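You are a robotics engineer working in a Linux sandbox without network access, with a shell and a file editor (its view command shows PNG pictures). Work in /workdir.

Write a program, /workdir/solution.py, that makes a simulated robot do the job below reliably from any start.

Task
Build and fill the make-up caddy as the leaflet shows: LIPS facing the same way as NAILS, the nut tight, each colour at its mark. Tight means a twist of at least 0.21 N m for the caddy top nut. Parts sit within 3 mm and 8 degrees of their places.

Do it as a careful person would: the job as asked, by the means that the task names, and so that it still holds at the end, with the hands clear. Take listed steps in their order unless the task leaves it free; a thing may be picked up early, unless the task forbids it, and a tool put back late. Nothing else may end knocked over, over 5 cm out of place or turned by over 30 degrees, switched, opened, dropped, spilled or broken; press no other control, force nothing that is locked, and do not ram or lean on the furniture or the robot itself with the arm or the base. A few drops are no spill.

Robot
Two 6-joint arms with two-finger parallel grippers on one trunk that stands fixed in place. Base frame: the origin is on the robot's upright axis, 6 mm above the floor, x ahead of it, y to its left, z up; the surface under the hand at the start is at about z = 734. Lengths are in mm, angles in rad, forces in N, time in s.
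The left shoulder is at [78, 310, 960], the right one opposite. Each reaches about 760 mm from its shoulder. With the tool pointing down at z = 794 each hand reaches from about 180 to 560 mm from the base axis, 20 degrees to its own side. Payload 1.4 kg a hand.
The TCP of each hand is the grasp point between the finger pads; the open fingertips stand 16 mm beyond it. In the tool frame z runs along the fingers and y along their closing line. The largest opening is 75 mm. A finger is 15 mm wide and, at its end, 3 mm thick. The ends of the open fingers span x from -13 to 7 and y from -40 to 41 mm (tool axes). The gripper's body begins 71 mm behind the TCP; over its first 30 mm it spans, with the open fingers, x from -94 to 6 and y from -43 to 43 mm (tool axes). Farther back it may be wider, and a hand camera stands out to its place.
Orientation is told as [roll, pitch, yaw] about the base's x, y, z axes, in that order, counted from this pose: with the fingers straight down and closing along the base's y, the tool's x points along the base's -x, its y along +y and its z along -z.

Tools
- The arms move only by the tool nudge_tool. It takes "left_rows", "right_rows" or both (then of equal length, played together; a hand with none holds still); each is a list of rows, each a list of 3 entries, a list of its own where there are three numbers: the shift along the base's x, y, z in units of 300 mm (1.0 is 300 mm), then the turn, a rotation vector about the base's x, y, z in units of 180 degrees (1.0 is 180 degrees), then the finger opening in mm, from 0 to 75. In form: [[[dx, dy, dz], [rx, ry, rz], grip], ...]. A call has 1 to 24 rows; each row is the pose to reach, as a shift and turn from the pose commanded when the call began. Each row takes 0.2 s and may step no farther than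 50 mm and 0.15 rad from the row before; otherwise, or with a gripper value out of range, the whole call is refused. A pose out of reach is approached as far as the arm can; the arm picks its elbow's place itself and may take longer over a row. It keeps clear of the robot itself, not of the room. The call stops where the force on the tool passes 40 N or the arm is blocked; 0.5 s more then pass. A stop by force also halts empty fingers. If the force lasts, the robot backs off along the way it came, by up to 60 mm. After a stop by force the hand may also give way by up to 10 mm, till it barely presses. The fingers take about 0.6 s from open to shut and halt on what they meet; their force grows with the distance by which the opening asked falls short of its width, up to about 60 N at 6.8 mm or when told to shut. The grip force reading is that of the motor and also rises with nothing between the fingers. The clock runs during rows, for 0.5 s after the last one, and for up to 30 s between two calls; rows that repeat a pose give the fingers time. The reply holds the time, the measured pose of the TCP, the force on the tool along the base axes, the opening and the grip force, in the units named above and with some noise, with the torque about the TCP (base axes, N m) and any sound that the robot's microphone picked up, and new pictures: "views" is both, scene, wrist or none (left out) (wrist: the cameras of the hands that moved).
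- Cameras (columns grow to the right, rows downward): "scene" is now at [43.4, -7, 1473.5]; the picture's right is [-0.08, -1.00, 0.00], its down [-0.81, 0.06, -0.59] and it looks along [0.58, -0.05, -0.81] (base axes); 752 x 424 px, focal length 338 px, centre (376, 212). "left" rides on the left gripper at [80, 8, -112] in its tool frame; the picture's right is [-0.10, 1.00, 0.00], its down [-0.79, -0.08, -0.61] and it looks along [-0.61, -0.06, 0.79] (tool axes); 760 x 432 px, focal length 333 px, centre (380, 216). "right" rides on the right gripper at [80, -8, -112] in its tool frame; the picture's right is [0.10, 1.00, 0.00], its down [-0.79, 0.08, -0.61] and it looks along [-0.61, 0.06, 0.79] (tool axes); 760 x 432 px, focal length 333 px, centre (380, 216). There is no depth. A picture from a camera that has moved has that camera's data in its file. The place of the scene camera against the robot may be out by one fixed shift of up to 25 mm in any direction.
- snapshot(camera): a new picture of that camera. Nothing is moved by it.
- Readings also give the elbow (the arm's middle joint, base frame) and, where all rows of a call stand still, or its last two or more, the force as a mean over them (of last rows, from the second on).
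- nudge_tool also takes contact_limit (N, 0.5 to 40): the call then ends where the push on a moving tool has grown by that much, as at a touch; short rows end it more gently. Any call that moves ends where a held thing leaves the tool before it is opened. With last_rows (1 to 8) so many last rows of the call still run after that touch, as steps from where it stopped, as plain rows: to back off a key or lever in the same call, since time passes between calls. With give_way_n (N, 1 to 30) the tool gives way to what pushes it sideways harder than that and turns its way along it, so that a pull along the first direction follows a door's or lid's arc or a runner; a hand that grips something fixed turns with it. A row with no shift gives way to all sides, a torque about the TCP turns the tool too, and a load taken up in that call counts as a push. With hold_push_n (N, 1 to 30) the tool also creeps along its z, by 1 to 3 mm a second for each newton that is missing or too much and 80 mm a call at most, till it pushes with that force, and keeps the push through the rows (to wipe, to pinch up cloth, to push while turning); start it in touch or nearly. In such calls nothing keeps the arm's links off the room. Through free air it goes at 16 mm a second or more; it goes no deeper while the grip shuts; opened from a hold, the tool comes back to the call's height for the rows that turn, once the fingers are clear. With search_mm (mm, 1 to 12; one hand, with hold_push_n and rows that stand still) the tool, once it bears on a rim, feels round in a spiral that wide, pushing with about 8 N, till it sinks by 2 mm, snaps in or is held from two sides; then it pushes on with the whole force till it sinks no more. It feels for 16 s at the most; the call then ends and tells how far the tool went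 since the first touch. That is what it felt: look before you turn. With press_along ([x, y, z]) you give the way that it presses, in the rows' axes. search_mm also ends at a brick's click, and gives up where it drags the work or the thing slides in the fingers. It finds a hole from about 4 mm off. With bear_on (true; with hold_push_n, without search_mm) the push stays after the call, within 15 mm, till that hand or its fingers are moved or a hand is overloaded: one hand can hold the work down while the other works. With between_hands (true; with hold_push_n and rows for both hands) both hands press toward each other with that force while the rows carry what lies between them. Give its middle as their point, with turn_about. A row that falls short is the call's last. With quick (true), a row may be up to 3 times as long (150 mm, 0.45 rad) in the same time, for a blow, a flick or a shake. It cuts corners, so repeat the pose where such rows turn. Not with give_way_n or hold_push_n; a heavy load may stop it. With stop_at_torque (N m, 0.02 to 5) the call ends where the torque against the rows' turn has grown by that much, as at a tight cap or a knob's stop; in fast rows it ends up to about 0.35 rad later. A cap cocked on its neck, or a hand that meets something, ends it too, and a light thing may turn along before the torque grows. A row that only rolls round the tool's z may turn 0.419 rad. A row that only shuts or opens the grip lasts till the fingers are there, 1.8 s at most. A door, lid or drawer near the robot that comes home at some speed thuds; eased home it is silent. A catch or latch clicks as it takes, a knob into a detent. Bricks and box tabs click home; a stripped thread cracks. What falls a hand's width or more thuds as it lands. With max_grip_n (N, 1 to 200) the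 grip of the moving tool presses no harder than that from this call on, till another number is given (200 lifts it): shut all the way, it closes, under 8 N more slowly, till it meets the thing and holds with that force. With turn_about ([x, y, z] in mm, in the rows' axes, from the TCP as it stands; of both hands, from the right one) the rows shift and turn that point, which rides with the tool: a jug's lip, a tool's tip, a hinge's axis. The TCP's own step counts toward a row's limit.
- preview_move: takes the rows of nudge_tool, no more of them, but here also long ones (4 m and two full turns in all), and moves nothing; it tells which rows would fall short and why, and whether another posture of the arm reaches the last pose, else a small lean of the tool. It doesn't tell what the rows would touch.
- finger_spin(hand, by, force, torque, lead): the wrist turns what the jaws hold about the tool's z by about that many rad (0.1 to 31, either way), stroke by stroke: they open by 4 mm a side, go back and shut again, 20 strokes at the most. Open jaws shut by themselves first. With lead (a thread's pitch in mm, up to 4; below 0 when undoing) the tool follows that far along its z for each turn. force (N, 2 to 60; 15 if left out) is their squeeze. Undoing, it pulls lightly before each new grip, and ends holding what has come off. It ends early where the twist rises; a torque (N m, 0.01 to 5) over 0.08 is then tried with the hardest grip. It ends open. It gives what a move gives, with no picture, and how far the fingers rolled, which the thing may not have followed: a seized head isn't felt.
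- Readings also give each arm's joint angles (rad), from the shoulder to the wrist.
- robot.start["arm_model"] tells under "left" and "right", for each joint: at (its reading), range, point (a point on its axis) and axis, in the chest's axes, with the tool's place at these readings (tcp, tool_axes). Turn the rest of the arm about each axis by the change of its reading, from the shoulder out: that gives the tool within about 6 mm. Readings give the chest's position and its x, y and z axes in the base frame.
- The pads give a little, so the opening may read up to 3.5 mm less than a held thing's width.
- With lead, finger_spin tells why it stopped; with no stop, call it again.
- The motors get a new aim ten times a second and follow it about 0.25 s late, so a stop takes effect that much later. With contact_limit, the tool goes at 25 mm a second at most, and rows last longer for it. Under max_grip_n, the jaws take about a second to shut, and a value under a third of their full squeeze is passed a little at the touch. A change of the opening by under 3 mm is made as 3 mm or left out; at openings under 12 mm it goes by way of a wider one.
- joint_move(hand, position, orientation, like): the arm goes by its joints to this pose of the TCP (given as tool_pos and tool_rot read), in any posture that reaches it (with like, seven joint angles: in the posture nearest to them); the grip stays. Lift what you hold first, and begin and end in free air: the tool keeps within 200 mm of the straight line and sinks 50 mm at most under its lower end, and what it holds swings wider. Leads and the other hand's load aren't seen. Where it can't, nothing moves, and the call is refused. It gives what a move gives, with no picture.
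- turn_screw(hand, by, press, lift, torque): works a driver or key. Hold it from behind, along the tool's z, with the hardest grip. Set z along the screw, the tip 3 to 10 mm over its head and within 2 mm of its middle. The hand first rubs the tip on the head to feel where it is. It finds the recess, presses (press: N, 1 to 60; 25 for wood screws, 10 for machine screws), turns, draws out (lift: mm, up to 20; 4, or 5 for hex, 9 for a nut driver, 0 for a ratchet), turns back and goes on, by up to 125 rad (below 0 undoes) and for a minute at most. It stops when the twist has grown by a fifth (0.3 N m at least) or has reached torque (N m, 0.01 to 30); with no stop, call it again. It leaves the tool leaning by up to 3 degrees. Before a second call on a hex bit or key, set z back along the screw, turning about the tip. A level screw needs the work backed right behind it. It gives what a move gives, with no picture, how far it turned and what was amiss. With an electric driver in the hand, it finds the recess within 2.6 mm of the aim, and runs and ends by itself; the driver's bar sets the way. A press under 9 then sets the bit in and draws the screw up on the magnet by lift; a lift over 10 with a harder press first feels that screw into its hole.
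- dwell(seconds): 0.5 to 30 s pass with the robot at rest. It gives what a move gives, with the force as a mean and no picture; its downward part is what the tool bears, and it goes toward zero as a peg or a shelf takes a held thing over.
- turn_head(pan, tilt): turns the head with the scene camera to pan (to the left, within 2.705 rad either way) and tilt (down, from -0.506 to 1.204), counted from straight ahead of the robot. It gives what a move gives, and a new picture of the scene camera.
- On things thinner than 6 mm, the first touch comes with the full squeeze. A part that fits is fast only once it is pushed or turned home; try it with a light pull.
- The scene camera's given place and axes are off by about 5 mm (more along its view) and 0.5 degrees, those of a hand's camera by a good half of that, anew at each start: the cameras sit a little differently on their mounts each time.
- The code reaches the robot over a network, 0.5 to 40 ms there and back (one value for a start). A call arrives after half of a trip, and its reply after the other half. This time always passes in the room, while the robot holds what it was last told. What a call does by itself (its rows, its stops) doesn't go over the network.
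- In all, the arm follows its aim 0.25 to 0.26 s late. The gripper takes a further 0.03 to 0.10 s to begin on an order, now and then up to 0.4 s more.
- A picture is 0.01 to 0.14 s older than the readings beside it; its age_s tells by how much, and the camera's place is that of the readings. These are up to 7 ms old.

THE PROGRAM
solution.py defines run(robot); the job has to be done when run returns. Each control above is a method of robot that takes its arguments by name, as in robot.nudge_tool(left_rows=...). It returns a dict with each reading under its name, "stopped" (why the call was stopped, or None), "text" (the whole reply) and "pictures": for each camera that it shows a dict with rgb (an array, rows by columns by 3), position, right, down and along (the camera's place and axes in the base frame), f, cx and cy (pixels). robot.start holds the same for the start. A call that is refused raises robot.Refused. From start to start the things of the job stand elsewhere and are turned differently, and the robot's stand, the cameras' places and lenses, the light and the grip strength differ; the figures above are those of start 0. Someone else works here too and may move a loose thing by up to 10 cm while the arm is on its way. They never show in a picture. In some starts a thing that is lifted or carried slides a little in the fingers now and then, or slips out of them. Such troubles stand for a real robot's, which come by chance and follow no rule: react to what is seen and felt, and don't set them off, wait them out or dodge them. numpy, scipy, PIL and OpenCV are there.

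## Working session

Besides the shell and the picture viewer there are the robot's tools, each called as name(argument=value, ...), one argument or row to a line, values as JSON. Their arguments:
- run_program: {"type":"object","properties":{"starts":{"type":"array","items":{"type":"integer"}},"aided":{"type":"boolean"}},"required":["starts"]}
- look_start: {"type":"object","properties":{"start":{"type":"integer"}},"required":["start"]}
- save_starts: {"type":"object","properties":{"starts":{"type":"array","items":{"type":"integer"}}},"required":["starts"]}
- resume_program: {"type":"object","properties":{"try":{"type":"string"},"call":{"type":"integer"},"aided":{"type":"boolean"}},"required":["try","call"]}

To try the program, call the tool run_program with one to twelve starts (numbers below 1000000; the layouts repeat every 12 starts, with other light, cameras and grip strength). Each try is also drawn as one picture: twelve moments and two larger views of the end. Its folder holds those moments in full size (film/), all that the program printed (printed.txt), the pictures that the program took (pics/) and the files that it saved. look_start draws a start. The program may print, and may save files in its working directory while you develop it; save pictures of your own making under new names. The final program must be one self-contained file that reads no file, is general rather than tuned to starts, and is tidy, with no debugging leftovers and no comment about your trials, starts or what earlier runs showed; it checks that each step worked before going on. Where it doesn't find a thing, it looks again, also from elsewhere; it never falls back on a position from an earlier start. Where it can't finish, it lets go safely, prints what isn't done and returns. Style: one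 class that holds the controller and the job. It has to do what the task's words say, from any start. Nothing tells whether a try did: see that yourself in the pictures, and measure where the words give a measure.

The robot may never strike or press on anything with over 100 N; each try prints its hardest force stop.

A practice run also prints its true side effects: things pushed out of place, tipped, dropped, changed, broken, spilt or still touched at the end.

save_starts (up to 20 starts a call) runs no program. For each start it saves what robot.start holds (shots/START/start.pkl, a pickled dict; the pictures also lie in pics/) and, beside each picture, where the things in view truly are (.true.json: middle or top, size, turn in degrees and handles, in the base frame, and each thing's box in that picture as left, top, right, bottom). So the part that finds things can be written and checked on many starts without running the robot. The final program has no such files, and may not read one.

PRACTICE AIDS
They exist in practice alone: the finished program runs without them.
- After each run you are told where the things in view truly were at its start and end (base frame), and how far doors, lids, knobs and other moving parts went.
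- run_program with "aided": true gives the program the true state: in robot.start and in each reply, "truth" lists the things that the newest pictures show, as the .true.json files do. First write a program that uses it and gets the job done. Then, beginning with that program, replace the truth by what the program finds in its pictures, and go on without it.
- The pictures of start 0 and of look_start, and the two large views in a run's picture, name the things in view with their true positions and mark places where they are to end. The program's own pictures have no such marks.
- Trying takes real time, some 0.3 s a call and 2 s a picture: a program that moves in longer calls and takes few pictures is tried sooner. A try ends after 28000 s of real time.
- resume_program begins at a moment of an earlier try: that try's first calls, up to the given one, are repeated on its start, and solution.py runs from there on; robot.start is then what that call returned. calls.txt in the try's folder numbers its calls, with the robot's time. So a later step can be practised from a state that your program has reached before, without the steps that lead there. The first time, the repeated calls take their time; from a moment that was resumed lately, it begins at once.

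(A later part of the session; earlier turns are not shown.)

```bash
cd /workdir; cat dev/src/p4.py | head -330
```

```text
# ---------------------------------------------------------------- room to move

ROBOT_BOXES = np.array([[-100, 0, 875, 275, 430, 35], [-100, 0, 1200, 220, 200, 350]], float)
TABLE_BOX = np.array([[500, 0, -500, 2000, 2000, 500]], float)
SWING_RADIUS = 550.0
AWKWARD = 5.5  # how much dearer than the best pick a way of handling may be before a better one is prepared


def gather_boxes(groups):
    """Joins groups (pose, boxes [centre, half size] in its frame) for box_distance."""
    axes, centres, halves = [], [], []
    for pose, boxes in groups:
        axes += [pose[:3, :3]] * len(boxes)
        centres.append(boxes[:, :3] + pose[:3, 3] @ pose[:3, :3])
        halves.append(boxes[:, 3:])
    return np.array(axes), np.vstack(centres), np.vstack(halves)


def box_distance(boxes, pose, balls, enough=40.0):
    """The least distance between boxes and balls in the frame of pose; below 0 they overlap."""
    axes, centres, halves = boxes
    points = apply(pose, balls[:, :3])
    middle = points.mean(0)
    extent = (norm(points - middle, axis=1) + balls[:, 3]).max()
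    near = (np.abs(middle @ axes - centres) - halves).max(1) < extent + enough
    if not near.any():
        return enough
    out = np.abs(axes[near].transpose(0, 2, 1) @ points.T - centres[near, :, None]) - halves[near, :, None]
    distance = norm(np.maximum(out, 0), axis=1) + np.minimum(out.max(1), 0) - balls[:, 3]
    return min(enough, float(distance.min()))


def fences(tray, side):
    """Boxes that stand for whatever is behind a tray and on its outer side."""
    axes = shift(*tray[:3, 3]) @ turn(Z, wrap(yaw_of(tray), QUARTER))
    return axes, np.array([[410, 0, 0, 200, 500, 300], [0, 250 * side, 0, 135, 100, 116]], float)


def shape_balls(shape):
    return np.c_[shape.coarse.points, shape.coarse.bevel]


class CaddyBuilder:
    """Holds what is known of the room and the robot, drives the arms and does the job."""

    def __init__(self, robot):
        self.robot = robot
        self.frames, self.covariance = [], np.zeros((0, 0))
        self.table = self.add_frame("table", None, shift(z=738), [0, 0, 10, 0, 0, 0])
        self.scene = self.add_frame("scene", None, IDENTITY, np.zeros(6))
        self.arms = [self.add_arm(name) for name in SIDES]
        self.things, self.fences, self.steps = [], [], []
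        self.base, = self.add_things("base", base_shape(), ["wood"])
        self.trays = self.add_things("tray", tray_shape(), ["tray"] * 2)
        self.tier, = self.add_things("tier", tier_shape(), ["wood"])
        self.dividers = self.add_things("divider", divider_shape(), ["wood"] * 4)
        self.nut, = self.add_things("nut", nut_shape(), ["brass"])
        self.varnishes = self.add_things("varnish", varnish_shape(), VARNISH_POCKETS)
        self.lipsticks = self.add_things("lipstick", lipstick_shape(), ["lipstick"] * 6)

    # ------------------------------------------------------------ the estimate

    def add_frame(self, name, parent, pose, sigma, **more):
        """A pose against a parent frame, whose error is a part of the filter's state."""
        count = len(self.covariance)
        self.covariance = block_diag(self.covariance, spread(sigma)) if count else spread(sigma)
        self.frames.append(Record(index=slice(count, count + 6), name=name, parent=parent, pose=pose,
                                  arm=None, **more))
        return self.frames[-1]

    def add_arm(self, name):
        side, start = SIDES[name], self.robot.start
        q, count = read_joints(start, name), len(self.covariance)
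        self.covariance = block_diag(self.covariance, spread(JOINT_ERROR))
        arm = Record(index=slice(count, count + 6), name=name, side=side, q=q, command=q, offsets=np.zeros(6),
                     droop=np.zeros(6), gap=start[name + "_finger_gap"], opening=75.0, held=None, grasp=None,
                     twist=0.0, busy=True, rest=side * max(0.0, -q[0]))
        arm.shoulder = self.add_frame("shoulder", None, shoulder_pose(side) @ turn(Y, -0.013),
                                      [9, 3, 2, 0.002, 0.006, 0.001])
        arm.tool = self.add_frame("tool", arm.shoulder, IDENTITY, np.zeros(6))
        arm.tool.arm = arm
        mount = inverse(shoulder_pose(side) @ arm_chain(side, q)[0]) @ camera_pose(start["pictures"][name])
        arm.camera = self.add_frame(name, arm.tool, mount, [2, 2, 3, 0.003, 0.003, 0.003])
        return arm

    def add_things(self, kind, shape, colours):
        things = [self.add_frame(f"{colour} {kind}" if len(set(colours)) > 1 else kind, self.table, IDENTITY,
                                 np.zeros(6), kind=kind, shape=shape, colour=colour, fit=None, found=False,
                                 known=False, strayed=False, sightings=0, area=None, tints=[], ends=math.inf,
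                                 misses=[], duds=[])
                  for colour in colours]
        self.things += things
        return things

    def true_joints(self, arm):
        return arm.q + arm.offsets + arm_sag(arm.side, arm.q) + JOINT_PLAY * np.tanh((arm.q - arm.command) / 0.003)

    def pose(self, frame):
        """Where a frame is thought to be, in the robot's base frame."""
        if frame is None:
            return IDENTITY
        link = arm_chain(frame.arm.side, self.true_joints(frame.arm))[0] if frame.arm else IDENTITY
        return self.pose(frame.parent) @ link @ frame.pose

    def place_of(self, frame):
        return self.pose(frame)[:3, 3]

    def relative(self, origin, frame):
        return inverse(self.pose(origin)) @ self.pose(frame)

    def on_table(self, pose):
        return shift(*pose[:2, 3], self.place_of(self.table)[Z]) @ turn(Z, yaw_of(pose))

    def riders(self, thing):
        """A thing and all that sits on it."""
        return [thing] + [rider for other in self.things if other.parent is thing for rider in self.riders(other)]

    def placed(self, thing):
        """Whether a thing has been found, and so has what it sits on."""
        return thing.found and (thing.parent not in self.things or self.placed(thing.parent))

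    def sensitivity(self, origin, frame):
        """How the state's errors move a frame against another, as a twist in its own axes."""
        slope = np.zeros((6, len(self.covariance)))
        for link, sign in ((frame, 1), (origin, -1)):
            while link is not None:
                slope[:, link.index] += sign * adjoint(self.pose(link))
                if link.arm:
                    jacobian = arm_jacobian(link.arm.side, self.true_joints(link.arm))
                    slope[:, link.arm.index] += sign * adjoint(self.pose(link.parent)) @ jacobian
                link = link.parent
        return adjoint(inverse(self.pose(frame))) @ slope

    def put(self, frame, parent, pose, covariance):
        """Starts a frame's estimate afresh at a pose in the base frame."""
        frame.parent, frame.pose = parent, inverse(self.pose(parent)) @ pose
        self.forget(frame, covariance)

    def rehang(self, frame, parent):
        """Ties a frame to another parent, keeping what is known of it."""
        change = np.eye(len(self.covariance))
        change[frame.index] = self.sensitivity(parent, frame)
        frame.parent, frame.pose = parent, self.relative(parent, frame)
        self.covariance = change @ self.covariance @ change.T

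    def forget(self, part, covariance):
        self.covariance[part.index] = self.covariance[:, part.index] = 0
        self.loosen(part, covariance)

    def loosen(self, part, covariance):
        self.covariance[part.index, part.index] += covariance

    def read(self, reply, moved=None):
        for arm in self.arms:
            if arm.name + "_joint angles" in reply:
                q = read_joints(reply, arm.name)
                travel = np.abs(q - arm.q).max()
                arm.q, arm.gap, arm.twist = q, reply[arm.name + "_finger_gap"], reply[arm.name + "_ft_torque"][Z]
                if travel > 0.004 or arm is moved:
                    self.loosen(arm, travel * spread(JOINT_ERROR / 25))
                    self.loosen(arm.shoulder, travel * spread([0.3, 0.3, 0.3, 0, 0, 0]))
                    arm.tool.pose = IDENTITY
                    root = adjoint(inverse(arm_chain(arm.side, q)[0])) @ arm_jacobian(arm.side, q) * JOINT_WOBBLE
                    self.forget(arm.tool, root @ root.T + spread([0.25] * 3 + [0.001] * 3))

    # ------------------------------------------------------------ looking

    def blockers(self, view, without):
        into = inverse(self.pose(view.camera))
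        return [(into @ self.pose(thing), thing.shape) for thing in self.things
                if self.placed(thing) and thing is not without]

    def expect(self, view, frame, shape):
        """A frame's pose before a camera, the covariance of that pose, and how it depends on the state."""
        pose, slope = self.relative(view.camera, frame), self.sensitivity(view.camera, frame)
        floor = np.repeat([0.1, 0.15 / shape.size], 3)
        if frame in self.dividers and edge_on(frame, pose):
            floor += [3, 0, 3, 0, 0.08, 0]
        return pose, slope @ self.covariance @ slope.T + spread(floor, shift(*shape.centre)), slope

    def allow_for_slip(self, view, arm):
        """Loosens the estimate of a held thing if the view fits clearly better with a slip in the fingers."""
        thing = arm.held
        (expected, prior, _), blockers = self.expect(view, thing, thing.shape), self.blockers(view, thing)
        if edge_on(thing, expected) or thing.kind not in FLAT_ALONG and view.camera is not arm.camera:
            return
        slip = spread([4.5, 0.2, 4.5, 0.005, 0.17, 0.005], arm.grasp.pose)
        slip += spread([0, 0, 0, 0, 0, 0.3 * (thing in self.varnishes)])
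        calm, moved = (fit_shape(view, thing.shape, thing.colour, expected, covariance, blockers)
                       for covariance in (prior, prior + slip))
        if calm and moved and moved.quality > GOOD_FIT and moved.edges > calm.edges + 0.1:
            self.loosen(thing, slip)

    def measure(self, view, frame, shape, colour, blockers, start=None):
        """Fits a frame's shape where it is expected, and corrects the estimate by a good fit."""
        expected, prior, slope = self.expect(view, frame, shape)
        if start is None:
            fit = fit_shape(view, shape, colour, expected, prior, blockers)
        else:
            fit = refine(view, shape, colour, expected, prior, start, blockers)
        if fit and frame is self.base:
            matches = [spot_match(view, shape, fit.pose @ turn(Z, k * QUARTER), blockers) for k in range(4)]
            fit.quality *= max(matches) < 0.8 or matches[0] > 0.3 or not matches[0]
        if fit and fit.quality > GOOD_FIT:
            stiffness = np.linalg.inv(prior)
            gain = self.covariance @ slope.T @ stiffness
            self.covariance -= gain @ (prior - np.linalg.inv(stiffness + fit.information)) @ gain.T
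            self.covariance = (self.covariance + self.covariance.T) / 2
            step = gain @ fit.twist
            for part in self.frames:
                part.pose = part.pose @ from_twist(step[part.index])
            for arm in self.arms:
                arm.offsets = arm.offsets + step[arm.index]
        return fit

    def sees(self, view, thing, start=None):
        """Measures a thing in a view and tells whether it is there."""
        blockers = self.blockers(view, thing)
        gleaming = thing in self.lipsticks and thing.parent is self.tier
        thing.fit = self.measure(view, thing, thing.shape, None if gleaming else thing.colour, blockers, start)
        if not self.in_sight(thing):
            return False
        if thing.strayed and thing.parent is self.table:
            self.prop_up(thing, self.place_of(view.camera))
        if thing.fit.quality > SURE_FIT + 0.08 * (thing in self.dividers) and self.telling(thing, thing.fit, 0.4):
            thing.sightings += 1
        index, weight = visible_skin(view, thing.shape, thing.fit.pose, blockers)
        sides = view.soft[index][(weight > 0.1) & (np.abs(thing.shape.skin[:, 5]) < 0.5)]
        if len(sides) > 2:
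            thing.tints.append(np.median(sides, axis=0) / view.white)
        return True

    def prop_up(self, thing, eye):
        """Moves the estimate of a thing toward the eye if it has sunk into what the thing rests on."""
        balls, sight = shape_balls(thing.shape), eye - self.place_of(thing)
        points = apply(self.pose(thing), balls[:, :3])
        sunk = self.place_of(self.table)[Z] + self.support(thing, points).min() - (points[:, Z] - balls[:, 3]).min()
        if sunk > 0:
            thing.pose = shift(*sight * sunk / max(sight[Z], 50)) @ thing.pose
            self.loosen(thing, spread(sunk * np.array([0.4, 0.4, 0.4, 0.005, 0.005, 0.005])))

    @staticmethod
    def telling(thing, fit, share):
        """Whether enough of a thing shows in a fit to tell it from other edges."""
        return fit.share > share and not edge_on(thing, fit.pose, 0.12)

    @staticmethod
    def in_sight(thing):
        return bool(thing.fit and thing.fit.quality > GOOD_FIT)

    def should_show(self, view, thing):
        """Whether a view had to show a loose thing well. One that is not yet confirmed is doubted sooner."""
        share = 0.3 if thing.sightings < 2 and thing is not self.base else 0.5
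        return (thing.parent is self.table and thing.fit and (thing.fit.share > share or thing.fit.length > 500)
                and unit(self.place_of(view.camera) - self.place_of(thing))[Z] > GRAZING)

    def picture(self, arm=None):
        camera = arm.camera if arm else self.scene
        view = make_view(self.robot.snapshot(camera=camera.name)["pictures"][camera.name])
        view.camera = camera
        for each in self.arms:
            cover_hand(view, self.relative(camera, each.tool), each.gap)
            if each is not arm:
                cover_balls(view, inverse(self.pose(camera)), self.arm_balls(each)[1 if arm else 0:])
        return view

    def support(self, thing, points):
        """The height over the table of what a thing would rest on at these points."""
        if thing.parent is self.base:
            return np.full(len(points), TIER_SEAT)
        height = np.zeros(len(points))
        floor = RAIL_TOP if thing is self.tier else TRAY_FLOOR
        tops = [(tray, floor) for tray in self.trays] + [(self.base, BASE_TOP)]
        for below, top in tops + [(self.tier, TIER_SEAT + TIER_TOP)] * (self.tier.parent is self.base):
            if below.found and thing.kind not in ("base", "tray"):
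                local = apply(inverse(self.pose(below)), points)
                height[(np.abs(local[:, :2]) < below.shape.boxes[:, 3:5].max(0)).all(1)] = top
        return height

    def candidates(self, view, thing, rest, near, radius, depth):
        """Poses of a thing, resting as in rest, that put its middle on a pixel of its colour."""
        shape, camera, table = thing.shape, self.pose(view.camera), self.place_of(self.table)[Z]
        rows, columns = np.nonzero(colour_map(view, thing.colour) > 0.6)
        rays = pixel_rays(view, rows, columns) @ camera[:3, :3].T
        centre = apply(rest, shape.centre)
        cell, places = shape.size / 16, []
        for height in (0.0, TRAY_FLOOR, RAIL_TOP, BASE_TOP, TIER_SEAT, TIER_SEAT + TIER_TOP):
            distance = (table + height + centre[Z] - camera[Z, 3]) / np.minimum(rays[:, Z], -1e-3)
            points = camera[:3, 3] + rays * distance[:, None]
            points = points[(distance < depth[rows, columns]) & (norm(points[:, :2] - near[:2], axis=1) < radius)
                            & (unit(rays)[:, Z] < -GRAZING) & (self.support(thing, points) == height)]
            places.append(level(np.unique(np.rint(points[:, :2] / cell), axis=0) * cell, table + height))
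        period = 2 * math.pi / (shape.turns if abs(rest[Z, Z]) > 0.9 else 1)
        turns = [turn(Z, yaw) @ shift(*-centre[:2]) @ rest for yaw in np.arange(0, period - 0.01, 10 * DEG)]
        places = np.vstack(places)
        poses = np.tile(turns, (len(places), 1, 1))
        poses[:, :3, 3] += places.repeat(len(turns), 0)
        return poses

    def leeway(self, thing):
        """How far a thing's height and lean may differ from those of a plain rest; more once the work has begun."""
        if self.steps:
            return {"tier": (14, 0.22), "base": (8, 0.045), "nut": (4, 0.025)}.get(thing.kind, (8, 0.2))
        return {"tier": (10, 0.15), "base": (8, 0.015), "tray": (3, 0.015)}.get(thing.kind, (2, 0.025))

    def suspicion(self, thing, centre):
        """What speaks against a place for a thing: a twin there, false finds, the leaflet behind the trays."""
        if any(norm(centre - apply(self.pose(twin), twin.shape.centre)) < thing.shape.size / 5
               for twin in self.things if twin.found and twin.kind == thing.kind and twin is not thing):
            return 1.0
        left, right = map(self.place_of, self.trays)
        behind = (thing.kind in LOW_GRIPS and np.cross(centre - right, unit(left - right))[Z] > 110
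                  and not self.support(thing, centre[None])[0])
        return 0.2 * behind + 0.04 * sum(norm(centre - place) < thing.shape.size / 3 for place in thing.duds)

    def best_match(self, view, thing, area, others):
        """The best fit of a thing within an area that keeps out of the boxes of others."""
        shape, camera, (near, radius) = thing.shape, self.pose(view.camera), area
        into, blockers = inverse(camera), self.blockers(view, thing)
        depth = depth_map(view, blockers)
        core = np.r_[shape.centre, 0][None] if shape.spots or self.steps else shape_balls(shape)
        load = [(self.relative(thing, rider), rider.shape) for rider in self.riders(thing)[1:]]
        rise, lean = self.leeway(thing)
        scale = max(2.0, shape.size * view.f / norm(near - camera[:3, 3]) / 28)
        matches = []
        for attitude in attitudes(thing.kind) if self.steps else [IDENTITY]:
            poses = self.candidates(view, thing, resting(shape, attitude), near, radius, depth)
            if len(poses):
                poses = poses[np.argsort(-rate_poses(view, shape, thing.colour, into @ poses, scale, depth))[:1500]]
```

```bash
cd /workdir; cat dev/src/p4.py | tail -n +331; cat dev/t33.py
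```

```text
            for _ in range(8 if shape.size > 150 else 5):
                if not len(poses):
                    break
                pose = poses[0]
                poses = poses[(norm(poses[:, :3, 3] - pose[:3, 3], axis=1) > shape.size / 8)
                              | ((poses[:, :3, :3] * pose[:3, :3]).sum((1, 2)) < 2.8)]
                axes = inverse(pose) @ shift(*apply(pose, shape.centre))
                prior = spread([shape.size / 25 + rise / 2] * 2 + [rise, lean, lean, 0.1], axes)
                hiding = blockers + [(into @ pose @ at, rider) for at, rider in load]
                fit = fit_shape(view, shape, thing.colour, into @ pose, prior, hiding, depth)
                if (fit and self.telling(thing, fit, 0.3)
                        and box_distance(others, camera @ fit.pose, core) > (-30 if shape.spots else -5)):
                    fit.quality -= max(0.0, borrowed(view, shape, fit.pose, blockers) - 0.15)
                    fit.quality -= self.suspicion(thing, apply(camera @ fit.pose, shape.centre))
                    matches.append(Record(fit=fit, pose=pose, blockers=hiding))
        return max(matches, key=lambda match: match.fit.quality + 0.2 * match.fit.share, default=None)

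    def hunt(self, view, thing, bar=SURE_FIT):
        """Searches a view for a thing and takes it into the estimate. A covered base is found by its tier."""
        marker = self.tier if self.tier.parent is thing else thing
        shape, mount = marker.shape, self.relative(thing, marker)
        others = self.obstacles(without=self.riders(thing) + self.trays)
        match = self.best_match(view, marker, thing.area, others)
        thing.fit = match and match.fit
        if not match or match.fit.quality < bar:
            return False
        facing = IDENTITY
        if shape.spots:
            ahead, back = (spot_match(view, shape, match.fit.pose @ turn(Z, angle), match.blockers)
                           for angle in (0, math.pi))
            habit = 0.6 * math.cos(yaw_of(match.pose) - yaw_of(self.pose(marker))) if thing.known else 0.0
            if max(ahead, back) < 0.55 and abs(ahead - back + habit) < 0.5:
                return False
            facing = turn(Z, math.pi * (ahead - back + habit < 0))
        pose = match.pose @ facing @ inverse(mount)
        pose = self.on_table(pose) if thing is self.base else pose
        axes = inverse(pose) @ shift(*apply(pose, thing.shape.centre))
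        rise, lean = (6, 0.03) if thing in self.trays else (0.4, 0.6 / thing.shape.size)
        upset = thing is not self.base or tilt_of(self.pose(view.camera) @ match.fit.pose) > 2 * DEG
        if thing is self.tier or self.steps and upset:
            rise, lean = self.leeway(thing)
        self.put(thing, self.table, pose, spread([60, 60, rise, lean, lean, 0.5], axes))
        thing.sightings, thing.tints, thing.found = 0, [], True
        thing.strayed = bool(self.steps) and thing.kind in LOW_GRIPS
        if self.steps and thing.kind in ("lipstick", "nut"):
            thing.ends = 0.0 if has_fallen(pose) else 15.0
        thing.found = self.sees(view, marker, match.fit.pose @ facing)
        thing.known |= thing.found
        return thing.found

    def check_ends(self, view, thing):
        """Turns the estimate of a part end over end once the views so far speak for that."""
        flip, blockers = turn_about(thing.shape.centre, [math.pi, 0, 0]), self.blockers(view, thing)
        kept, flipped = (end_evidence(view, thing, thing.fit.pose @ way, blockers) for way in (IDENTITY, flip))
        thing.ends += kept - flipped
        if thing.ends < 0:
            thing.ends, thing.sightings = -thing.ends, 1
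            self.put(thing, self.table, self.pose(thing) @ flip,
                     spread([4, 4, 4, 0.06, 0.06, 0.02], shift(*thing.shape.centre)))

    def doubt(self, thing):
        """Gives up the place of a thing that a view had to show, unless its edges there still speak for it."""
        if thing.sightings < 2 and thing is not self.base:
            thing.found = thing.known = thing.fit.edges > 0.78 and thing.fit.surprise < 3
        elif not (self.tier.parent is thing and self.in_sight(self.tier)):
            thing.found = thing.fit.quality > 0.4 or thing.fit.edges > 0.52
        if thing.strayed and not thing.found:
            thing.duds.append(apply(self.pose(thing), thing.shape.centre))

    def observe(self, view):
        """Measures all that a hand's camera shows, and searches the view for what is missing."""
        arm, shown = view.camera.parent.arm, []
        self.loosen(self.tier, spread([0, 0, 0, 0, 0, 0.03 * (self.tier.parent is self.base)]))
        for thing in self.things:
            thing.fit = None
            if self.placed(thing) and thing.kind != "tray":
                line = outline(view, thing.shape, self.relative(view.camera, thing), self.blockers(view, thing))
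                if line.share > 0.3 or line.length > 250:
                    shown.append((line.length, thing))
        shown = [thing for _, thing in sorted(shown, key=lambda entry: -entry[0])]
        for each in self.arms:
            if each.held:
                self.allow_for_slip(view, each)
        missed = [thing for thing in shown if not self.sees(view, thing)]
        if missed and all(thing in missed for thing in shown if thing is not arm.held):
            self.loosen(arm.tool, 9 * self.covariance[arm.tool.index, arm.tool.index])
        for thing in missed:
            if self.should_show(view, thing):
                play = 7 if thing is self.base else 2
                self.loosen(thing, spread([play, play, 0.2, 0.005, 0.005, 1.5 * play / thing.shape.size]))
            if not self.sees(view, thing) and self.should_show(view, thing):
                self.doubt(thing)
        for bar in (0.82, SURE_FIT):
            absent = []
            for thing in self.things:
                hopeful = bar > SURE_FIT or self.in_sight(thing) or not thing.fit
                if thing.area and not thing.found and hopeful and thing.name not in absent:
                    absent += [] if self.hunt(view, thing, bar) else [thing.name]
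        for thing in self.things:
            if thing.ends < 60 and thing.found and thing.parent is self.table and self.in_sight(thing):
                self.check_ends(view, thing)

    def look(self, arm):
        self.observe(self.picture(arm))

    def calibrate_camera(self, arm):
        """Finds the hand camera's true place on the hand from the outline of the fingers."""
        for gap in (75, 30, 52):
            self.grip(arm, gap)
            view = self.picture(arm)
            view.covered[3:-3, 3:-3] = 0
            self.measure(view, arm.tool, finger_shape(arm.gap, arm.camera.pose[Y, 3]), None, [])

    # ------------------------------------------------------------ moving

    def solve(self, arm, pose, margin=0.03):
        """The command that brings the tool truly to a pose, or None."""
        q = arm_joints(arm.side, inverse(arm.shoulder.pose) @ pose)
        if q is None:
            return None
        q = q - arm.offsets + arm.droop
        if (q < JOINT_RANGE[0] + margin).any() or (q > JOINT_RANGE[1] - margin).any():
            return None
        return q - arm_sag(arm.side, q)

    def tool_at(self, arm, command):
        q = command - arm.droop
        return arm.shoulder.pose @ arm_chain(arm.side, q + arm.offsets + arm_sag(arm.side, q))[0]

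    def leaned(self, arm, pose, pivot=None, margin=0.1, most=70):
        """The pose, tipped about pivot toward or away from the shoulder till it is in reach, or None."""
        pivot = pose[:3, 3] if pivot is None else pivot
        axes = shift(*pivot) @ turn(Z, self.heading(arm, pivot))
        local = inverse(axes) @ pose
        for angle in sorted(np.arange(-min(most, 30), most + 1, 1.5), key=abs):
            tipped = axes @ turn(Y, -angle * DEG) @ local
            if self.solve(arm, tipped, margin) is not None:
                return tipped
        return None

    def play(self, arm, commands, **options):
        """Plays one row for each joint command. Tells whether all ran; a stop resets the commands of both arms."""
        for first in range(0, len(commands), 24):
            batch, start = commands[first:first + 24], arm_chain(arm.side, arm.command)[0]
            poses = [arm_chain(arm.side, q)[0] for q in batch]
            rows = [[((pose[:3, 3] - start[:3, 3]) / 300).tolist(),
                     (to_twist(pose @ inverse(start))[3:] / math.pi).tolist(), arm.opening] for pose in poses]
            reply = self.robot.nudge_tool(**{arm.name + "_rows": rows}, **options)
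            arm.command = batch[-1]
            self.read(reply, arm)
            if reply["stopped"] or any("out of reach" in key for key in reply):
                for each in self.arms if reply["stopped"] else [arm]:
                    each.command = each.q
                return False
        return True

    def ramp(self, arm, start, end, step):
        """Joint commands from start to end, at most step mm (or as many fifths of a degree) apart."""
        count = 1
        while True:
            commands = np.linspace(start, end, count + 1)
            poses = [arm_chain(arm.side, q)[0] for q in commands]
            twists = np.array([to_twist(inverse(a) @ b) for a, b in zip(poses, poses[1:])])
            worst = max(norm(twists[:, :3], axis=1).max(), 300 * norm(twists[:, 3:], axis=1).max()) / step
            if worst <= 1:
                return list(commands[1:])
            count = max(count + 1, int(count * worst))

    def grip(self, arm, opening):
        arm.opening = float(min(opening, 75))
        self.play(arm, [arm.command] * 3)

    def obstacles(self, arm=None, without=(), extra=()):
        """Boxes round all that is known; for an arm, round the other arm too."""
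        groups = [(IDENTITY, ROBOT_BOXES), (self.pose(self.table), TABLE_BOX), *self.fences, *extra]
        groups += [(self.pose(thing), thing.shape.boxes) for thing in self.things
                   if thing.known and not thing.parent.arm and thing not in without]
        if arm:
            balls = self.arm_balls(self.other(arm))
            groups.append((IDENTITY, np.c_[balls, balls[:, 3], balls[:, 3]]))
        return gather_boxes(groups)

    def other(self, arm):
        return self.arms[arm is self.arms[0]]

    def arm_balls(self, arm):
        """A whole arm, roughly, as balls in the base frame."""
        tool, joints, _ = arm_chain(arm.side, self.true_joints(arm))
        hand = np.array([[0, 0, -10, 42], [-42, 0, -75, 62], [-44, 0, -130, 48], [75, 0, -125, 36]])
        links = np.vstack([np.linspace(a, b, 6) for a, b in zip(joints[1:3], joints[2:4])] + [joints[4]])
        points = apply(arm.shoulder.pose, np.vstack([apply(tool, hand[:, :3]), links]))
        return np.c_[points, np.r_[hand[:, 3], np.full(len(links), 48)]]

    def load_balls(self, arm):
        balls = hand_balls(arm.side, round(max(arm.gap, arm.opening)))
        if arm.held:
            load = shape_balls(arm.held.shape)
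            balls = np.vstack([balls, np.c_[apply(arm.held.pose, load[:, :3]), load[:, 3]]])
        return balls

    def way_out(self, arm, pose, height, swinging):
        """Commands that lead from a pose up to a height and, ahead of a swing, in from the back of the table."""
        outward, rise = pose[:2, 3] - arm.shoulder.pose[:2, 3], max(0.0, height - pose[Z, 3])
        moves = [shift(z=rise)] if rise > 5 else []
        if swinging and norm(outward) > SWING_RADIUS + 10:
            moves.append(shift(*SWING_RADIUS * unit(outward) - outward, rise))
        vias = [self.leaned(arm, move @ pose) for move in moves]
        return [self.solve(arm, via) for via in vias if via is not None]

    def travel(self, arm, pose, step=40.0):
        """Goes to a pose by the lowest way that keeps clear of everything."""
        boxes, balls = self.obstacles(arm), self.load_balls(arm)
        start, (goal,) = self.tool_at(arm, arm.command), self.commands_for(arm, [pose])
        ends = [(end[:2, 3], box_distance(boxes, end, balls, 27) - 2) for end in (start, pose)]
        low, best = min(start[Z, 3], pose[Z, 3]), None
        for height in low + np.array([0, 40, 80, 120, 160, 210, 270]):
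            out, back = (self.way_out(arm, end, height, abs(goal[0] - arm.command[0]) > 0.15) for end in (start, pose))
            corners = [arm.command, *out, *back[::-1], goal]
            lack = 0.0
            for a, b in zip(corners, corners[1:]):
                for q in self.ramp(arm, a, b, 20):
                    at = self.tool_at(arm, q)
                    wanted = min(np.interp(norm(at[:2, 3] - place), [0, 150], [room, 25]) for place, room in ends)
                    lack = math.hypot(lack, max(0.0, wanted - box_distance(boxes, at, balls)))
            if best is None or lack < best[0] - 1:
                best = lack, corners
            if lack < 1:
                break
        commands = []
        for a, b in zip(best[1], best[1][1:]):
            commands += self.ramp(arm, a, b, step) + [b]
        return self.play(arm, commands)

    def heading(self, arm, point):
        x, y, _ = point - arm.shoulder.pose[:3, 3]
        return math.atan2(y, x)

    def park(self, arm):
        """Folds an arm up, its camera toward the base. It stays over the table, where the room is known."""
        target = self.place_of(self.base) + 60 * UP
        outward = min(arm.side * arm.rest, arm.side * self.heading(arm, target) + 1.25)
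        wrists = product(np.linspace(0.9, 1.4, 4), np.linspace(0.9, 2.24, 9), np.linspace(-1.8, 1.8, 13))
        poses = [self.tool_at(arm, np.r_[-outward, FOLDED, wrist]) for wrist in wrists]
        sights = np.array([unit(apply(inverse(pose @ arm.camera.pose), target)) for pose in poses])
        self.travel(arm, poses[np.argmax(sights @ PAST_FINGERS - 0.06 * np.array(poses)[:, Z, Z])])

    def engage(self, arm):
        """Clears the work area of the other arm."""
        if self.other(arm).busy:
            self.park(self.other(arm))
        arm.busy, self.other(arm).busy = True, False

    def point_at(self, arm, point, distance, yaw=0.0, tilt=0.0):
        """Puts a point into the free part of a hand's view (yaw counts from the arm's heading), if it can."""
        pose = pointing(point, self.heading(arm, point) + yaw, tilt) @ shift(0.4 * distance - 35, 0, -distance)
        pose = self.leaned(arm, pose, point)
        if pose is not None and box_distance(self.obstacles(arm), pose, self.load_balls(arm)) > 25:
            return self.travel(arm, pose)
        return False

import sys; sys.path.insert(0,'/workdir/dev')
from rp import *
C=pickle.load(open('/workdir/dev/t31.pkl','rb')); V=pickle.load(open('/workdir/dev/t32.pkl','rb'))
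COLOURS['tray']=eval(sys.argv[1]); R=[]
for s,L in V.items():
  for e,run in L:
    d=mk(run,L[0][0][4],e[1],True); d.put(d.scene,None,camera_pose(e[3]),spread([12,12,14,.01,.01,.01])); v=getview(d,e)
    d.hunt(v,d.base,.74); q=[]
    for t in d.trays:
        t.area=d.place_of(d.base),470; d.hunt(v,t,.6); q.append(t.fit.quality if t.fit else 0)
    ref=C[s][2] or C[s-12][2]
    err=max(min(norm(d.place_of(t)[:2]-P[:2,3]) for k,P in ref[1:]) for t in d.trays)
    x,=d.add_things('tray',SH['tray'],['tray']); m=d.best_match(v,x,t.area,d.obstacles(without=d.trays))
    R.append((s,e[1],100*d.base.fit.quality,100*min(q),err,100*(m.fit.quality if m else 0),max(norm(d.place_of(t)-d.place_of(d.base)) for t in d.trays)))
R=np.array(R).round(); print(sys.argv[1],len(R),'base min',R[:,2].min(),'phantom',np.sort(R[:,5])[-4:],'dist',R[R[:,4]<60,6].max()); print(R[np.argsort(R[:,3]-(R[:,4]>60)*100)[:6]].astype(int).tolist())
```

```bash
cd /workdir; cat dev/src/p6.py dev/src/p7.py dev/src/p8.py
```

```text
    # ------------------------------------------------------------ fine moves

    def commands_for(self, arm, poses):
        commands = [None if pose is None else self.solve(arm, pose, -0.04) for pose in poses]
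        if any(q is None for q in commands):
            raise RuntimeError("a place is out of reach")
        return [np.clip(q, *JOINT_RANGE) for q in commands]

    def push(self, arm, point, force, twist=0.0):
        """What must be added to the command for the tool to bear on a point with a force and a twist about z."""
        wrench = adjoint(arm.shoulder.pose).T @ np.r_[force, np.cross(point, force) + 1000 * twist * UP]
        return wrench @ arm_jacobian(arm.side, self.true_joints(arm)) / 1000 / JOINT_STIFFNESS

    def glide(self, arm, poses, step=6.0):
        """Moves slowly through poses, leading each joint by its friction."""
        path = [arm.q + arm.droop]
        for q in self.commands_for(arm, poses):
            path += self.ramp(arm, path[-1], q, step)
        lead = JOINT_FRICTION * np.tanh((path[-1] - path[0]) / 0.005)
        commands = self.ramp(arm, arm.command, path[1] + lead, 20) + [q + lead for q in path[2:] + path[-1:] * 2]
        return self.play(arm, commands + path[-1:])

    def shake(self, arm, command, strength=2.2, rows=16):
        """Comes to rest on a command with a fading shake, which frees the joints of their friction."""
        swings = [strength * (1 - i / rows) * (-1) ** (i // 2) for i in range(rows + 1)]
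        commands = [command + swing * TREMBLE for swing in swings]
        return self.play(arm, self.ramp(arm, arm.command, commands[0], 25) + commands[1:])

    def settle(self, arm, pose, tolerance, tries=2):
        """Brings the tool to a nearby pose as exactly as the readings tell."""
        for _ in range(tries):
            miss = to_twist(inverse(pose) @ self.pose(arm.tool))
            if norm(miss * [1, 1, 0.6, 60, 60, 60]) < tolerance:
                return
            self.shake(arm, *self.commands_for(arm, [pose]))
            arm.droop = np.clip(0.3 * arm.droop + 0.7 * (arm.command - arm.q), -0.05, 0.05)

    def work(self, arm, point, stages, twist=0.0):
        """Goes through stages (tool pose, force on point, rows), trembling to keep the joints free."""
        path = [arm.command]
        for pose, force, rows in stages:
            goal = self.commands_for(arm, [pose])[0] + self.push(arm, point, force, twist)
            goal = np.clip(goal, JOINT_RANGE[0] + 0.012, JOINT_RANGE[1] - 0.012)
            path += list(np.linspace(path[-1], goal, 1 + max(rows, len(self.ramp(arm, path[-1], goal, 20))))[1:])
        return self.play(arm, [q + (-1) ** (i // 2) * TREMBLE for i, q in enumerate(path[1:-1])] + path[-1:])

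    def column(self, arm, pose, heights):
        """Poses straight over a pose, leaned where the reach requires it."""
        return [self.leaned(arm, shift(z=height) @ pose, margin=0.03) for height in heights]

    def rise(self, arm, height):
        return self.glide(arm, self.column(arm, self.pose(arm.tool), np.linspace(0, height, 6)[1:]), 9)

    def relax(self, arm):
        """Commands the arm to where it is, so that it bears on nothing."""
        self.play(arm, self.ramp(arm, arm.command, arm.q, 8))

    # ------------------------------------------------------------ taking and letting go

    def top_of(self, thing):
        return apply(self.pose(thing), thing.shape.coarse.points)[:, Z].max()

    def headroom(self, arm, pose, thing):
        """How far the tool must rise from a pose for the fingers to be over a thing."""
        return self.top_of(thing) + 14 - apply(pose, hand_balls(arm.side, 40)[:48, :3])[:, Z].min()

    def nearest_arm(self, point):
        return min(self.arms, key=lambda arm: norm(point - arm.shoulder.pose[:3, 3]))

    def has_moved(self, thing, before, limit):
        points = thing.shape.coarse.points if thing is not self.nut else thing.shape.centre[None]
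        return not thing.found or norm(apply(self.pose(thing), points) - apply(before, points), axis=1).max() > limit

    def take(self, arm, thing, grasp):
        """Goes over a thing, looks again, lowers the hand and grips. Tells whether it is held."""
        thing.misses.append((arm, grasp.pose))
        self.engage(arm)
        self.grip(arm, grasp.opening)
        before, (pose, _) = self.pose(thing), self.grasp_pose(arm, thing, self.pose(thing) @ grasp.pose, 0.08)
        height = self.headroom(arm, pose, thing)
        if not self.travel(arm, *self.column(arm, pose, [height + 10])):
            return False
        descent = np.linspace(height, 12 * is_snug(grasp), 6)[1:]
        for heights, tolerance, tries in (([height], 2.0, 2), (descent, 2.5, 4)):
            self.look(arm)
            pose, _ = self.grasp_pose(arm, thing, self.pose(thing) @ grasp.pose, 0.0)
            if pose is None or self.has_moved(thing, before, 10):
                return False
            poses = self.column(arm, pose, heights)
            self.glide(arm, poses)
            self.settle(arm, poses[-1], tolerance, tries)
        self.look(arm)
        if self.has_moved(thing, before, 12):
            self.rise(arm, height)
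            return False
        if is_snug(grasp):
            self.straddle(arm, self.pose(thing) @ grasp.pose)
        self.clasp(arm, thing, grasp)
        if not self.holds(arm):
            self.release(arm, self.table, before, grasp.opening, 5)
            return False
        thing.misses.pop()
        return True

    def straddle(self, arm, pose):
        """Lowers the fingers round a flat thing that all but fills them: first one, which nudges its edge."""
        tip, outward = apply(pose, np.array([0, 37.5, 15])), pose[:3, Y]
        rolled = turn_about(tip, 0.14 * np.cross(UP, outward)) @ pose
        self.work(arm, tip, [(shift(*3 * outward + 8 * UP) @ rolled, 0 * UP, 8),
                             (shift(*3 * outward) @ rolled, -1.2 * UP, 10),
                             (shift(*-2.5 * outward) @ rolled, -0.6 * UP - 0.5 * outward, 12)])
        self.work(arm, pose[:3, 3], [(shift(*-2.5 * outward) @ pose, -1.5 * UP - 0.5 * outward, 14)])

    def clasp(self, arm, thing, grasp):
        """Shuts the fingers on a thing, which centres it between them."""
        arm.held, arm.grasp = thing, grasp
        self.rehang(thing, arm.tool)
        self.grip(arm, 0)
        thing.pose = shift(y=-(thing.pose @ grasp.pose)[Y, 3]) @ thing.pose
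        self.loosen(thing, spread([0.7, 0.5, 0.7, 0.02, 0.015, 0.02], grasp.pose))

    @staticmethod
    def holds(arm):
        return abs(arm.gap - arm.grasp.width + 1) < 3.2

    def release(self, arm, holder, pose, opening, doubt):
        """Lets go of the held thing, which is then near pose on holder, and lifts the hand clear."""
        thing = arm.held
        self.relax(arm)
        self.unclasp(arm, holder, pose, opening, doubt)
        if is_snug(arm.grasp):
            self.glide(arm, [self.pose(arm.tool) @ shift(z=-16)], 3)
        arm.droop = np.zeros(6)
        self.rise(arm, self.headroom(arm, self.pose(arm.tool), thing))

    def unclasp(self, arm, holder, pose, opening, doubt):
        thing, arm.held = arm.held, None
        self.grip(arm, opening)
        rise, lean = (0.5, 0.003) if holder is self.table else (2.0, 0.02)
        self.put(thing, holder, pose, spread([doubt, doubt, rise, lean, lean, 0.02 + 2 * doubt / thing.shape.size]))
        thing.area = pose[:3, 3], 170

    # ------------------------------------------------------------ the base

    def drag_route(self, place):
        """Places along which the base can slide to place past the trays, or None."""
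        pose = self.pose(self.base)
        boxes = self.obstacles(without=self.riders(self.base))
        rim = shape_balls(self.base.shape)[self.base.shape.coarse.points[:, Z] < 3] + [0, 0, 10, 0]
        start, routes = pose[:2, 3], []
        for via in np.vstack([(start + place) / 2] + [ring(radius, *start, corners=24) for radius in (50, 100, 150)]):
            legs = (start, via), (via, place)
            route = np.vstack([np.linspace(a, b, 2 + int(norm(b - a) / 22))[1:] for a, b in legs])
            room = np.array([box_distance(boxes, shift(*point - start) @ pose, rim, 28) for point in route])
            if min(room) > min(5.0, box_distance(boxes, pose, rim) - 1):
                routes.append((norm(via - start) + norm(place - via) + 0.3 * np.sum((28 - room) ** 2), route))
        return min(routes, key=lambda route: route[0])[1] if routes else None

    def slide_base(self, poses):
        """Slides the base by its post through poses, bearing part of its weight. Tells whether it got hold of it."""
        riders = self.riders(self.base)
        way = self.plan(self.picks(self.base), poses[-1:], self.obstacles(without=riders))
        if way.cost == math.inf or not self.take(way.arm, self.base, way.grasp):
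            return False
        arm, pull = way.arm, np.zeros(3)
        hold = inverse(poses[0]) @ self.pose(arm.tool)
        for goal in poses[1:] + poses[-1:] * 2:
            aim = self.leaned(arm, goal @ hold, margin=0.0, most=3)
            force = np.r_[pull[:2], 2.1 + 0.4 * len(riders)]
            if aim is None or not self.work(arm, goal[:3, 3], [(aim, force, 5)], pull[2]):
                break
            now = self.pose(arm.tool) @ inverse(hold)
            pull += np.r_[0.2 * (goal[:2, 3] - now[:2, 3]), 5 * wrap(yaw_of(goal) - yaw_of(now))]
            pull = np.clip(pull, [-10, -10, -1], [10, 10, 1])
        post = self.pose(arm.tool) @ inverse(hold) @ shift(z=hold[Z, 3])
        self.release(arm, self.table, self.on_table(post), 45, 5)
        self.point_at(arm, self.place_of(self.base), 190)
        self.look(arm)
        return True

    def turn_base(self, angle):
        parts = np.linspace(0, angle, 2 + int(abs(angle) / 0.25))
        return self.tier.parent is not self.base and self.slide_base([self.pose(self.base) @ turn(Z, a) for a in parts])

    def bring_base(self):
        """Slides the base within reach of both hands and turns it to suit the work. Tells whether it moved."""
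        before = self.pose(self.base)
        for _ in range(8 if self.tier.parent is not self.base else 0):
            self.locate(self.base)
            pose = self.pose(self.base)
            route = self.work_route()
            if route is not None:
                self.slide_base([pose] + [shift(*point - pose[:2, 3]) @ pose for point in route])
                continue
            angle = self.best_turn([step for step in self.steps if not step.done])
            if abs(angle) < 5 * DEG:
                break
            self.turn_base(angle / math.ceil(abs(angle) / (100 * DEG)))
        return self.has_moved(self.base, before, 10)

    def locate(self, thing):
        """Makes sure that a thing's place is known, if need be by a search with either hand."""
        if not (thing.found if thing is self.base else self.is_certain(thing)):
            arm = self.nearest_arm(thing.area[0])
            if not self.search(arm, [thing]) and not self.search(self.other(arm), [thing]):
                thing.duds = []
                raise RuntimeError(f"the {thing.name} was not found again")


    # ------------------------------------------------------------ putting parts in

    def offset(self, step):
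        """The twist from the nearest of a step's seats to its part."""
        pose = self.relative(step.holder, step.thing)
        return min((to_twist(inverse(seat) @ pose) for seat in step.seats), key=lambda twist: norm(twist[3:]))

    def is_near(self, step, aside, above):
        offset = self.offset(step)
        return norm(offset[:2]) < aside and -4 < offset[Z] < above and norm(offset[3:5]) < 7 * DEG

    def entry(self, step, seat, *where):
        """The tool's pose that has the held part in an entry pose."""
        return self.pose(step.holder) @ seat @ entry_pose(step.thing.kind, *where) @ inverse(step.thing.pose)

    def watch(self, arm, both=False):
        """Looks at the held part and at the base."""
        if not self.holds(arm):
            raise RuntimeError("it slipped out of the fingers")
        self.loosen(arm.held, spread([0.2, 0.1, 0.2, 0.004, 0.008, 0.004], arm.grasp.pose))
        self.loosen(self.base, spread([0.3, 0.3, 0, 0, 0, 0.003]))
        for each in [arm, self.other(arm)][:1 + both]:
            self.look(each)

    def lift(self, arm):
        self.rise(arm, 30)
        self.watch(arm)

    def approach(self, arm, pose):
        """Stops high over a tool pose for a look. A divider is turned so that the other hand sees its face."""
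        eye, boxes, flat = inverse(self.pose(self.other(arm).camera)), self.obstacles(arm), arm.held in self.dividers
        height = max(map(self.top_of, self.riders(self.base))) + 12 - (pose @ arm.held.pose)[Z, 3]
        for yaw in (0, 30, -30, 50, -50, 75, -75) if height > 15 else ():
            high = self.leaned(arm, shift(z=height) @ turn_about(pose[:3, 3], yaw * DEG * UP) @ pose)
            if (high is not None and not (flat and edge_on(arm.held, eye @ high @ arm.held.pose, 0.45))
                    and box_distance(boxes, high, self.load_balls(arm)) > 5):
                self.travel(arm, high)
                self.watch(arm, both=flat)
                return

    def hover(self, arm, step, seat, signs, tolerance):
        """Brings the held part just over the mouth of its seat. Tells whether it got there."""
        self.locate(self.base)
        self.engage(arm)
        depth, before = ENTRIES[step.thing.kind][0], self.pose(self.base)
        self.approach(arm, self.entry(step, seat, signs, depth + 32))
        if self.has_moved(self.base, before, 12):
            return False
        arrived = self.travel(arm, self.leaned(arm, self.entry(step, seat, signs, depth + 32, 0, 1), margin=0.03))
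        self.watch(arm, both=True)
        if not arrived or self.has_moved(self.base, before, 12):
            return False
        self.glide(arm, [self.entry(step, seat, signs, depth + 6, 1, 1)])
        for _ in range(3):
            self.settle(arm, self.entry(step, seat, signs, depth + 5, 1, 1), tolerance)
            self.watch(arm, both=step.thing is self.tier)
            aim = self.entry(step, seat, signs, depth + 5, 1, 1) @ step.thing.pose
            if norm(self.place_of(step.thing)[:2] - aim[:2, 3]) < tolerance:
                break
        return self.base.found

    def press_home(self, arm, step, seat, force):
        """Presses the held part down into its seat, rocking it all round."""
        pose, point = self.entry(step, seat, (0, 0), 0), self.place_of(step.thing)
        stages = [(pose, np.r_[way, -force], 4) for way in ring(1.5, corners=4)]
        self.work(arm, point, stages + [(pose, -force * UP, 4), (pose, -2 * UP, 4)])

    def insert(self, arm, step, seat):
        """Leads a corner of the held part into its seat, rights it, presses it home and lets go if it sits."""
        depth, corner, _, _, nudge = ENTRIES[step.thing.kind]
        for attempt in range(6):
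            corners = self.corners(arm, step.thing.kind, self.pose(step.holder) @ seat, inverse(step.thing.pose),
                                   arm.gap, self.obstacles())
            signs = np.array(corners[attempt % len(corners)][1])
            if not self.hover(arm, step, seat, signs, 1.5):
                continue
            axes = self.pose(step.holder) @ seat
            aside = axes[:3, :2] @ (signs * nudge)
            stages = [((depth - 3, 1, 1), -1.2 * UP, 10), ((depth - 4, 0, 1), aside - 1.5 * UP, 14),
                      ((depth - 6, 0, 0), aside - 2 * UP, 14), ((0, 0, 0), -3 * UP, 10)]
            self.work(arm, apply(axes, np.r_[signs * corner, depth]),
                      [(self.entry(step, seat, signs, *place), force, rows) for place, force, rows in stages])
            for force, aside, above in ((6, 2.5, 2.2), (14, 3.5, 5.5)):
                if self.is_near(step, 5, depth - 3):
                    self.press_home(arm, step, seat, force)
                self.watch(arm)
                if self.is_near(step, aside, above):
                    self.release(arm, step.holder, self.pose(step.holder) @ seat, arm.grasp.width + 10, 0.4)
                    return True
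                if not self.is_near(step, 4, depth - 3):
                    break
            self.relax(arm)
            self.rise(arm, depth + 15 - self.offset(step)[Z])
        return False

    # ------------------------------------------------------------ the nut

    def orbit(self, arm, pose):
        """Commands that carry a tool pose clockwise round the post, as far as the wrist allows."""
        post = self.pose(self.base)
        middle = self.heading(arm, post[:3, 3]) - yaw_of(pose @ DOWN)
        commands = [self.solve(arm, post @ turn(Z, middle + angle) @ inverse(post) @ pose, 0.1)
                    for angle in np.linspace(1.7, -1.7, 25)]
        runs = [list(run) for lacking, run in groupby(commands, lambda q: q is None) if not lacking]
        if max(map(len, runs), default=0) < 5:
            raise RuntimeError("the post is out of reach")
        return np.array(max(runs, key=len))

    def start_nut(self, arm, step):
        """Sets the held nut on the stud. Tells whether it sank onto the thread."""
        for _ in range(6):
            first = self.tool_at(arm, self.orbit(arm, self.entry(step, step.seats[0], (0, 0), 15))[0])
            seat = shift(z=NUT_SEAT) @ turn(Z, yaw_of(inverse(self.pose(self.base)) @ first @ self.nut.pose))
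            if not self.hover(arm, step, seat, (0, 0), 1.2):
                continue
            for sway in ([(0, 0)] * 3, ring(1, corners=6)):
                pose = self.entry(step, seat, (0, 0), 8)
                self.work(arm, self.place_of(self.nut), [(pose, np.r_[way, -1.5], 4) for way in [*sway, (0, 0)]])
                self.watch(arm)
                if self.is_near(step, 2.5, 10):
                    return True
            self.rise(arm, 15)
        return False

    def resists(self, arm):
        """Inches the nut on while it bites, leaning on it so that the base holds. Tells whether it came tight."""
        pose, place = self.tool_at(arm, arm.q + arm.droop), self.place_of(self.nut)
        for angle in np.arange(0.085, 0.9, 0.055):
            goal = self.solve(arm, turn_about(place, -angle * UP) @ pose)
            if goal is None:
                break
            goal = goal + self.push(arm, place, -5 * UP)
            self.play(arm, self.ramp(arm, arm.command, goal, 6) + [goal] * 2)
            if not (self.holds(arm) and BITING_TWIST < arm.twist < FULL_TWIST):
                break
        return self.holds(arm) and arm.twist > TIGHT_TWIST

    def stroke(self, arm, step, commands):
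        """Turns the held nut along commands. Tells whether it came tight."""
        commands = commands + self.push(arm, self.place_of(self.nut), -2 * UP)
        while len(commands) > 1 and self.holds(arm):
            rows = self.ramp(arm, arm.command, commands[1], 44) + list(commands[2:])
            ran = self.play(arm, rows[:24], stop_at_torque=0.33)
            if self.holds(arm) and (not ran or self.offset(step)[Z] < 1.5) and self.resists(arm):
                return True
            commands = commands[len(commands) if ran else 1 + norm(commands - arm.q, axis=1).argmin():]
        return False

    def tighten(self, arm, step):
        """Turns the held nut down, stroke by stroke, and lets go. Tells whether it came tight."""
        upright = grasps("nut")[0]
        commands = self.orbit(arm, self.entry(step, step.seats[0], (0, 0), self.offset(step)[Z]))
        for strokes_left in range(40, -1, -1):
            tight = self.stroke(arm, step, commands)
            on_post = self.pose(self.base) @ shift(z=NUT_SEAT + np.clip(self.offset(step)[Z], 0, 8))
            if tight or not strokes_left:
                self.release(arm, self.base, on_post, 46, 0.3)
                self.loosen(self.base, spread([3, 3, 0, 0, 0, 0.15]))
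                return tight
            self.unclasp(arm, self.base, on_post, 46, 0.3)
            commands = self.orbit(arm, on_post @ upright.pose)
            back = commands[:1 + norm(commands - arm.q, axis=1).argmin():2][::-1]
            self.play(arm, self.ramp(arm, arm.command, back[0], 40) + list(back[1:]), quick=True)
            self.shake(arm, back[-1], 2.0, 8)
            self.look(arm)
            if not self.base.found:
                self.rise(arm, 40)
                return False
            commands = self.orbit(arm, self.pose(self.base) @ shift(z=self.nut.pose[Z, 3]) @ upright.pose)
            spin = turn(Z, yaw_of(self.relative(self.nut, arm.tool) @ DOWN))
            self.clasp(arm, self.nut, Record(pose=spin @ upright.pose, width=upright.width))
            if not self.holds(arm):
                raise RuntimeError("it came off the post")
```

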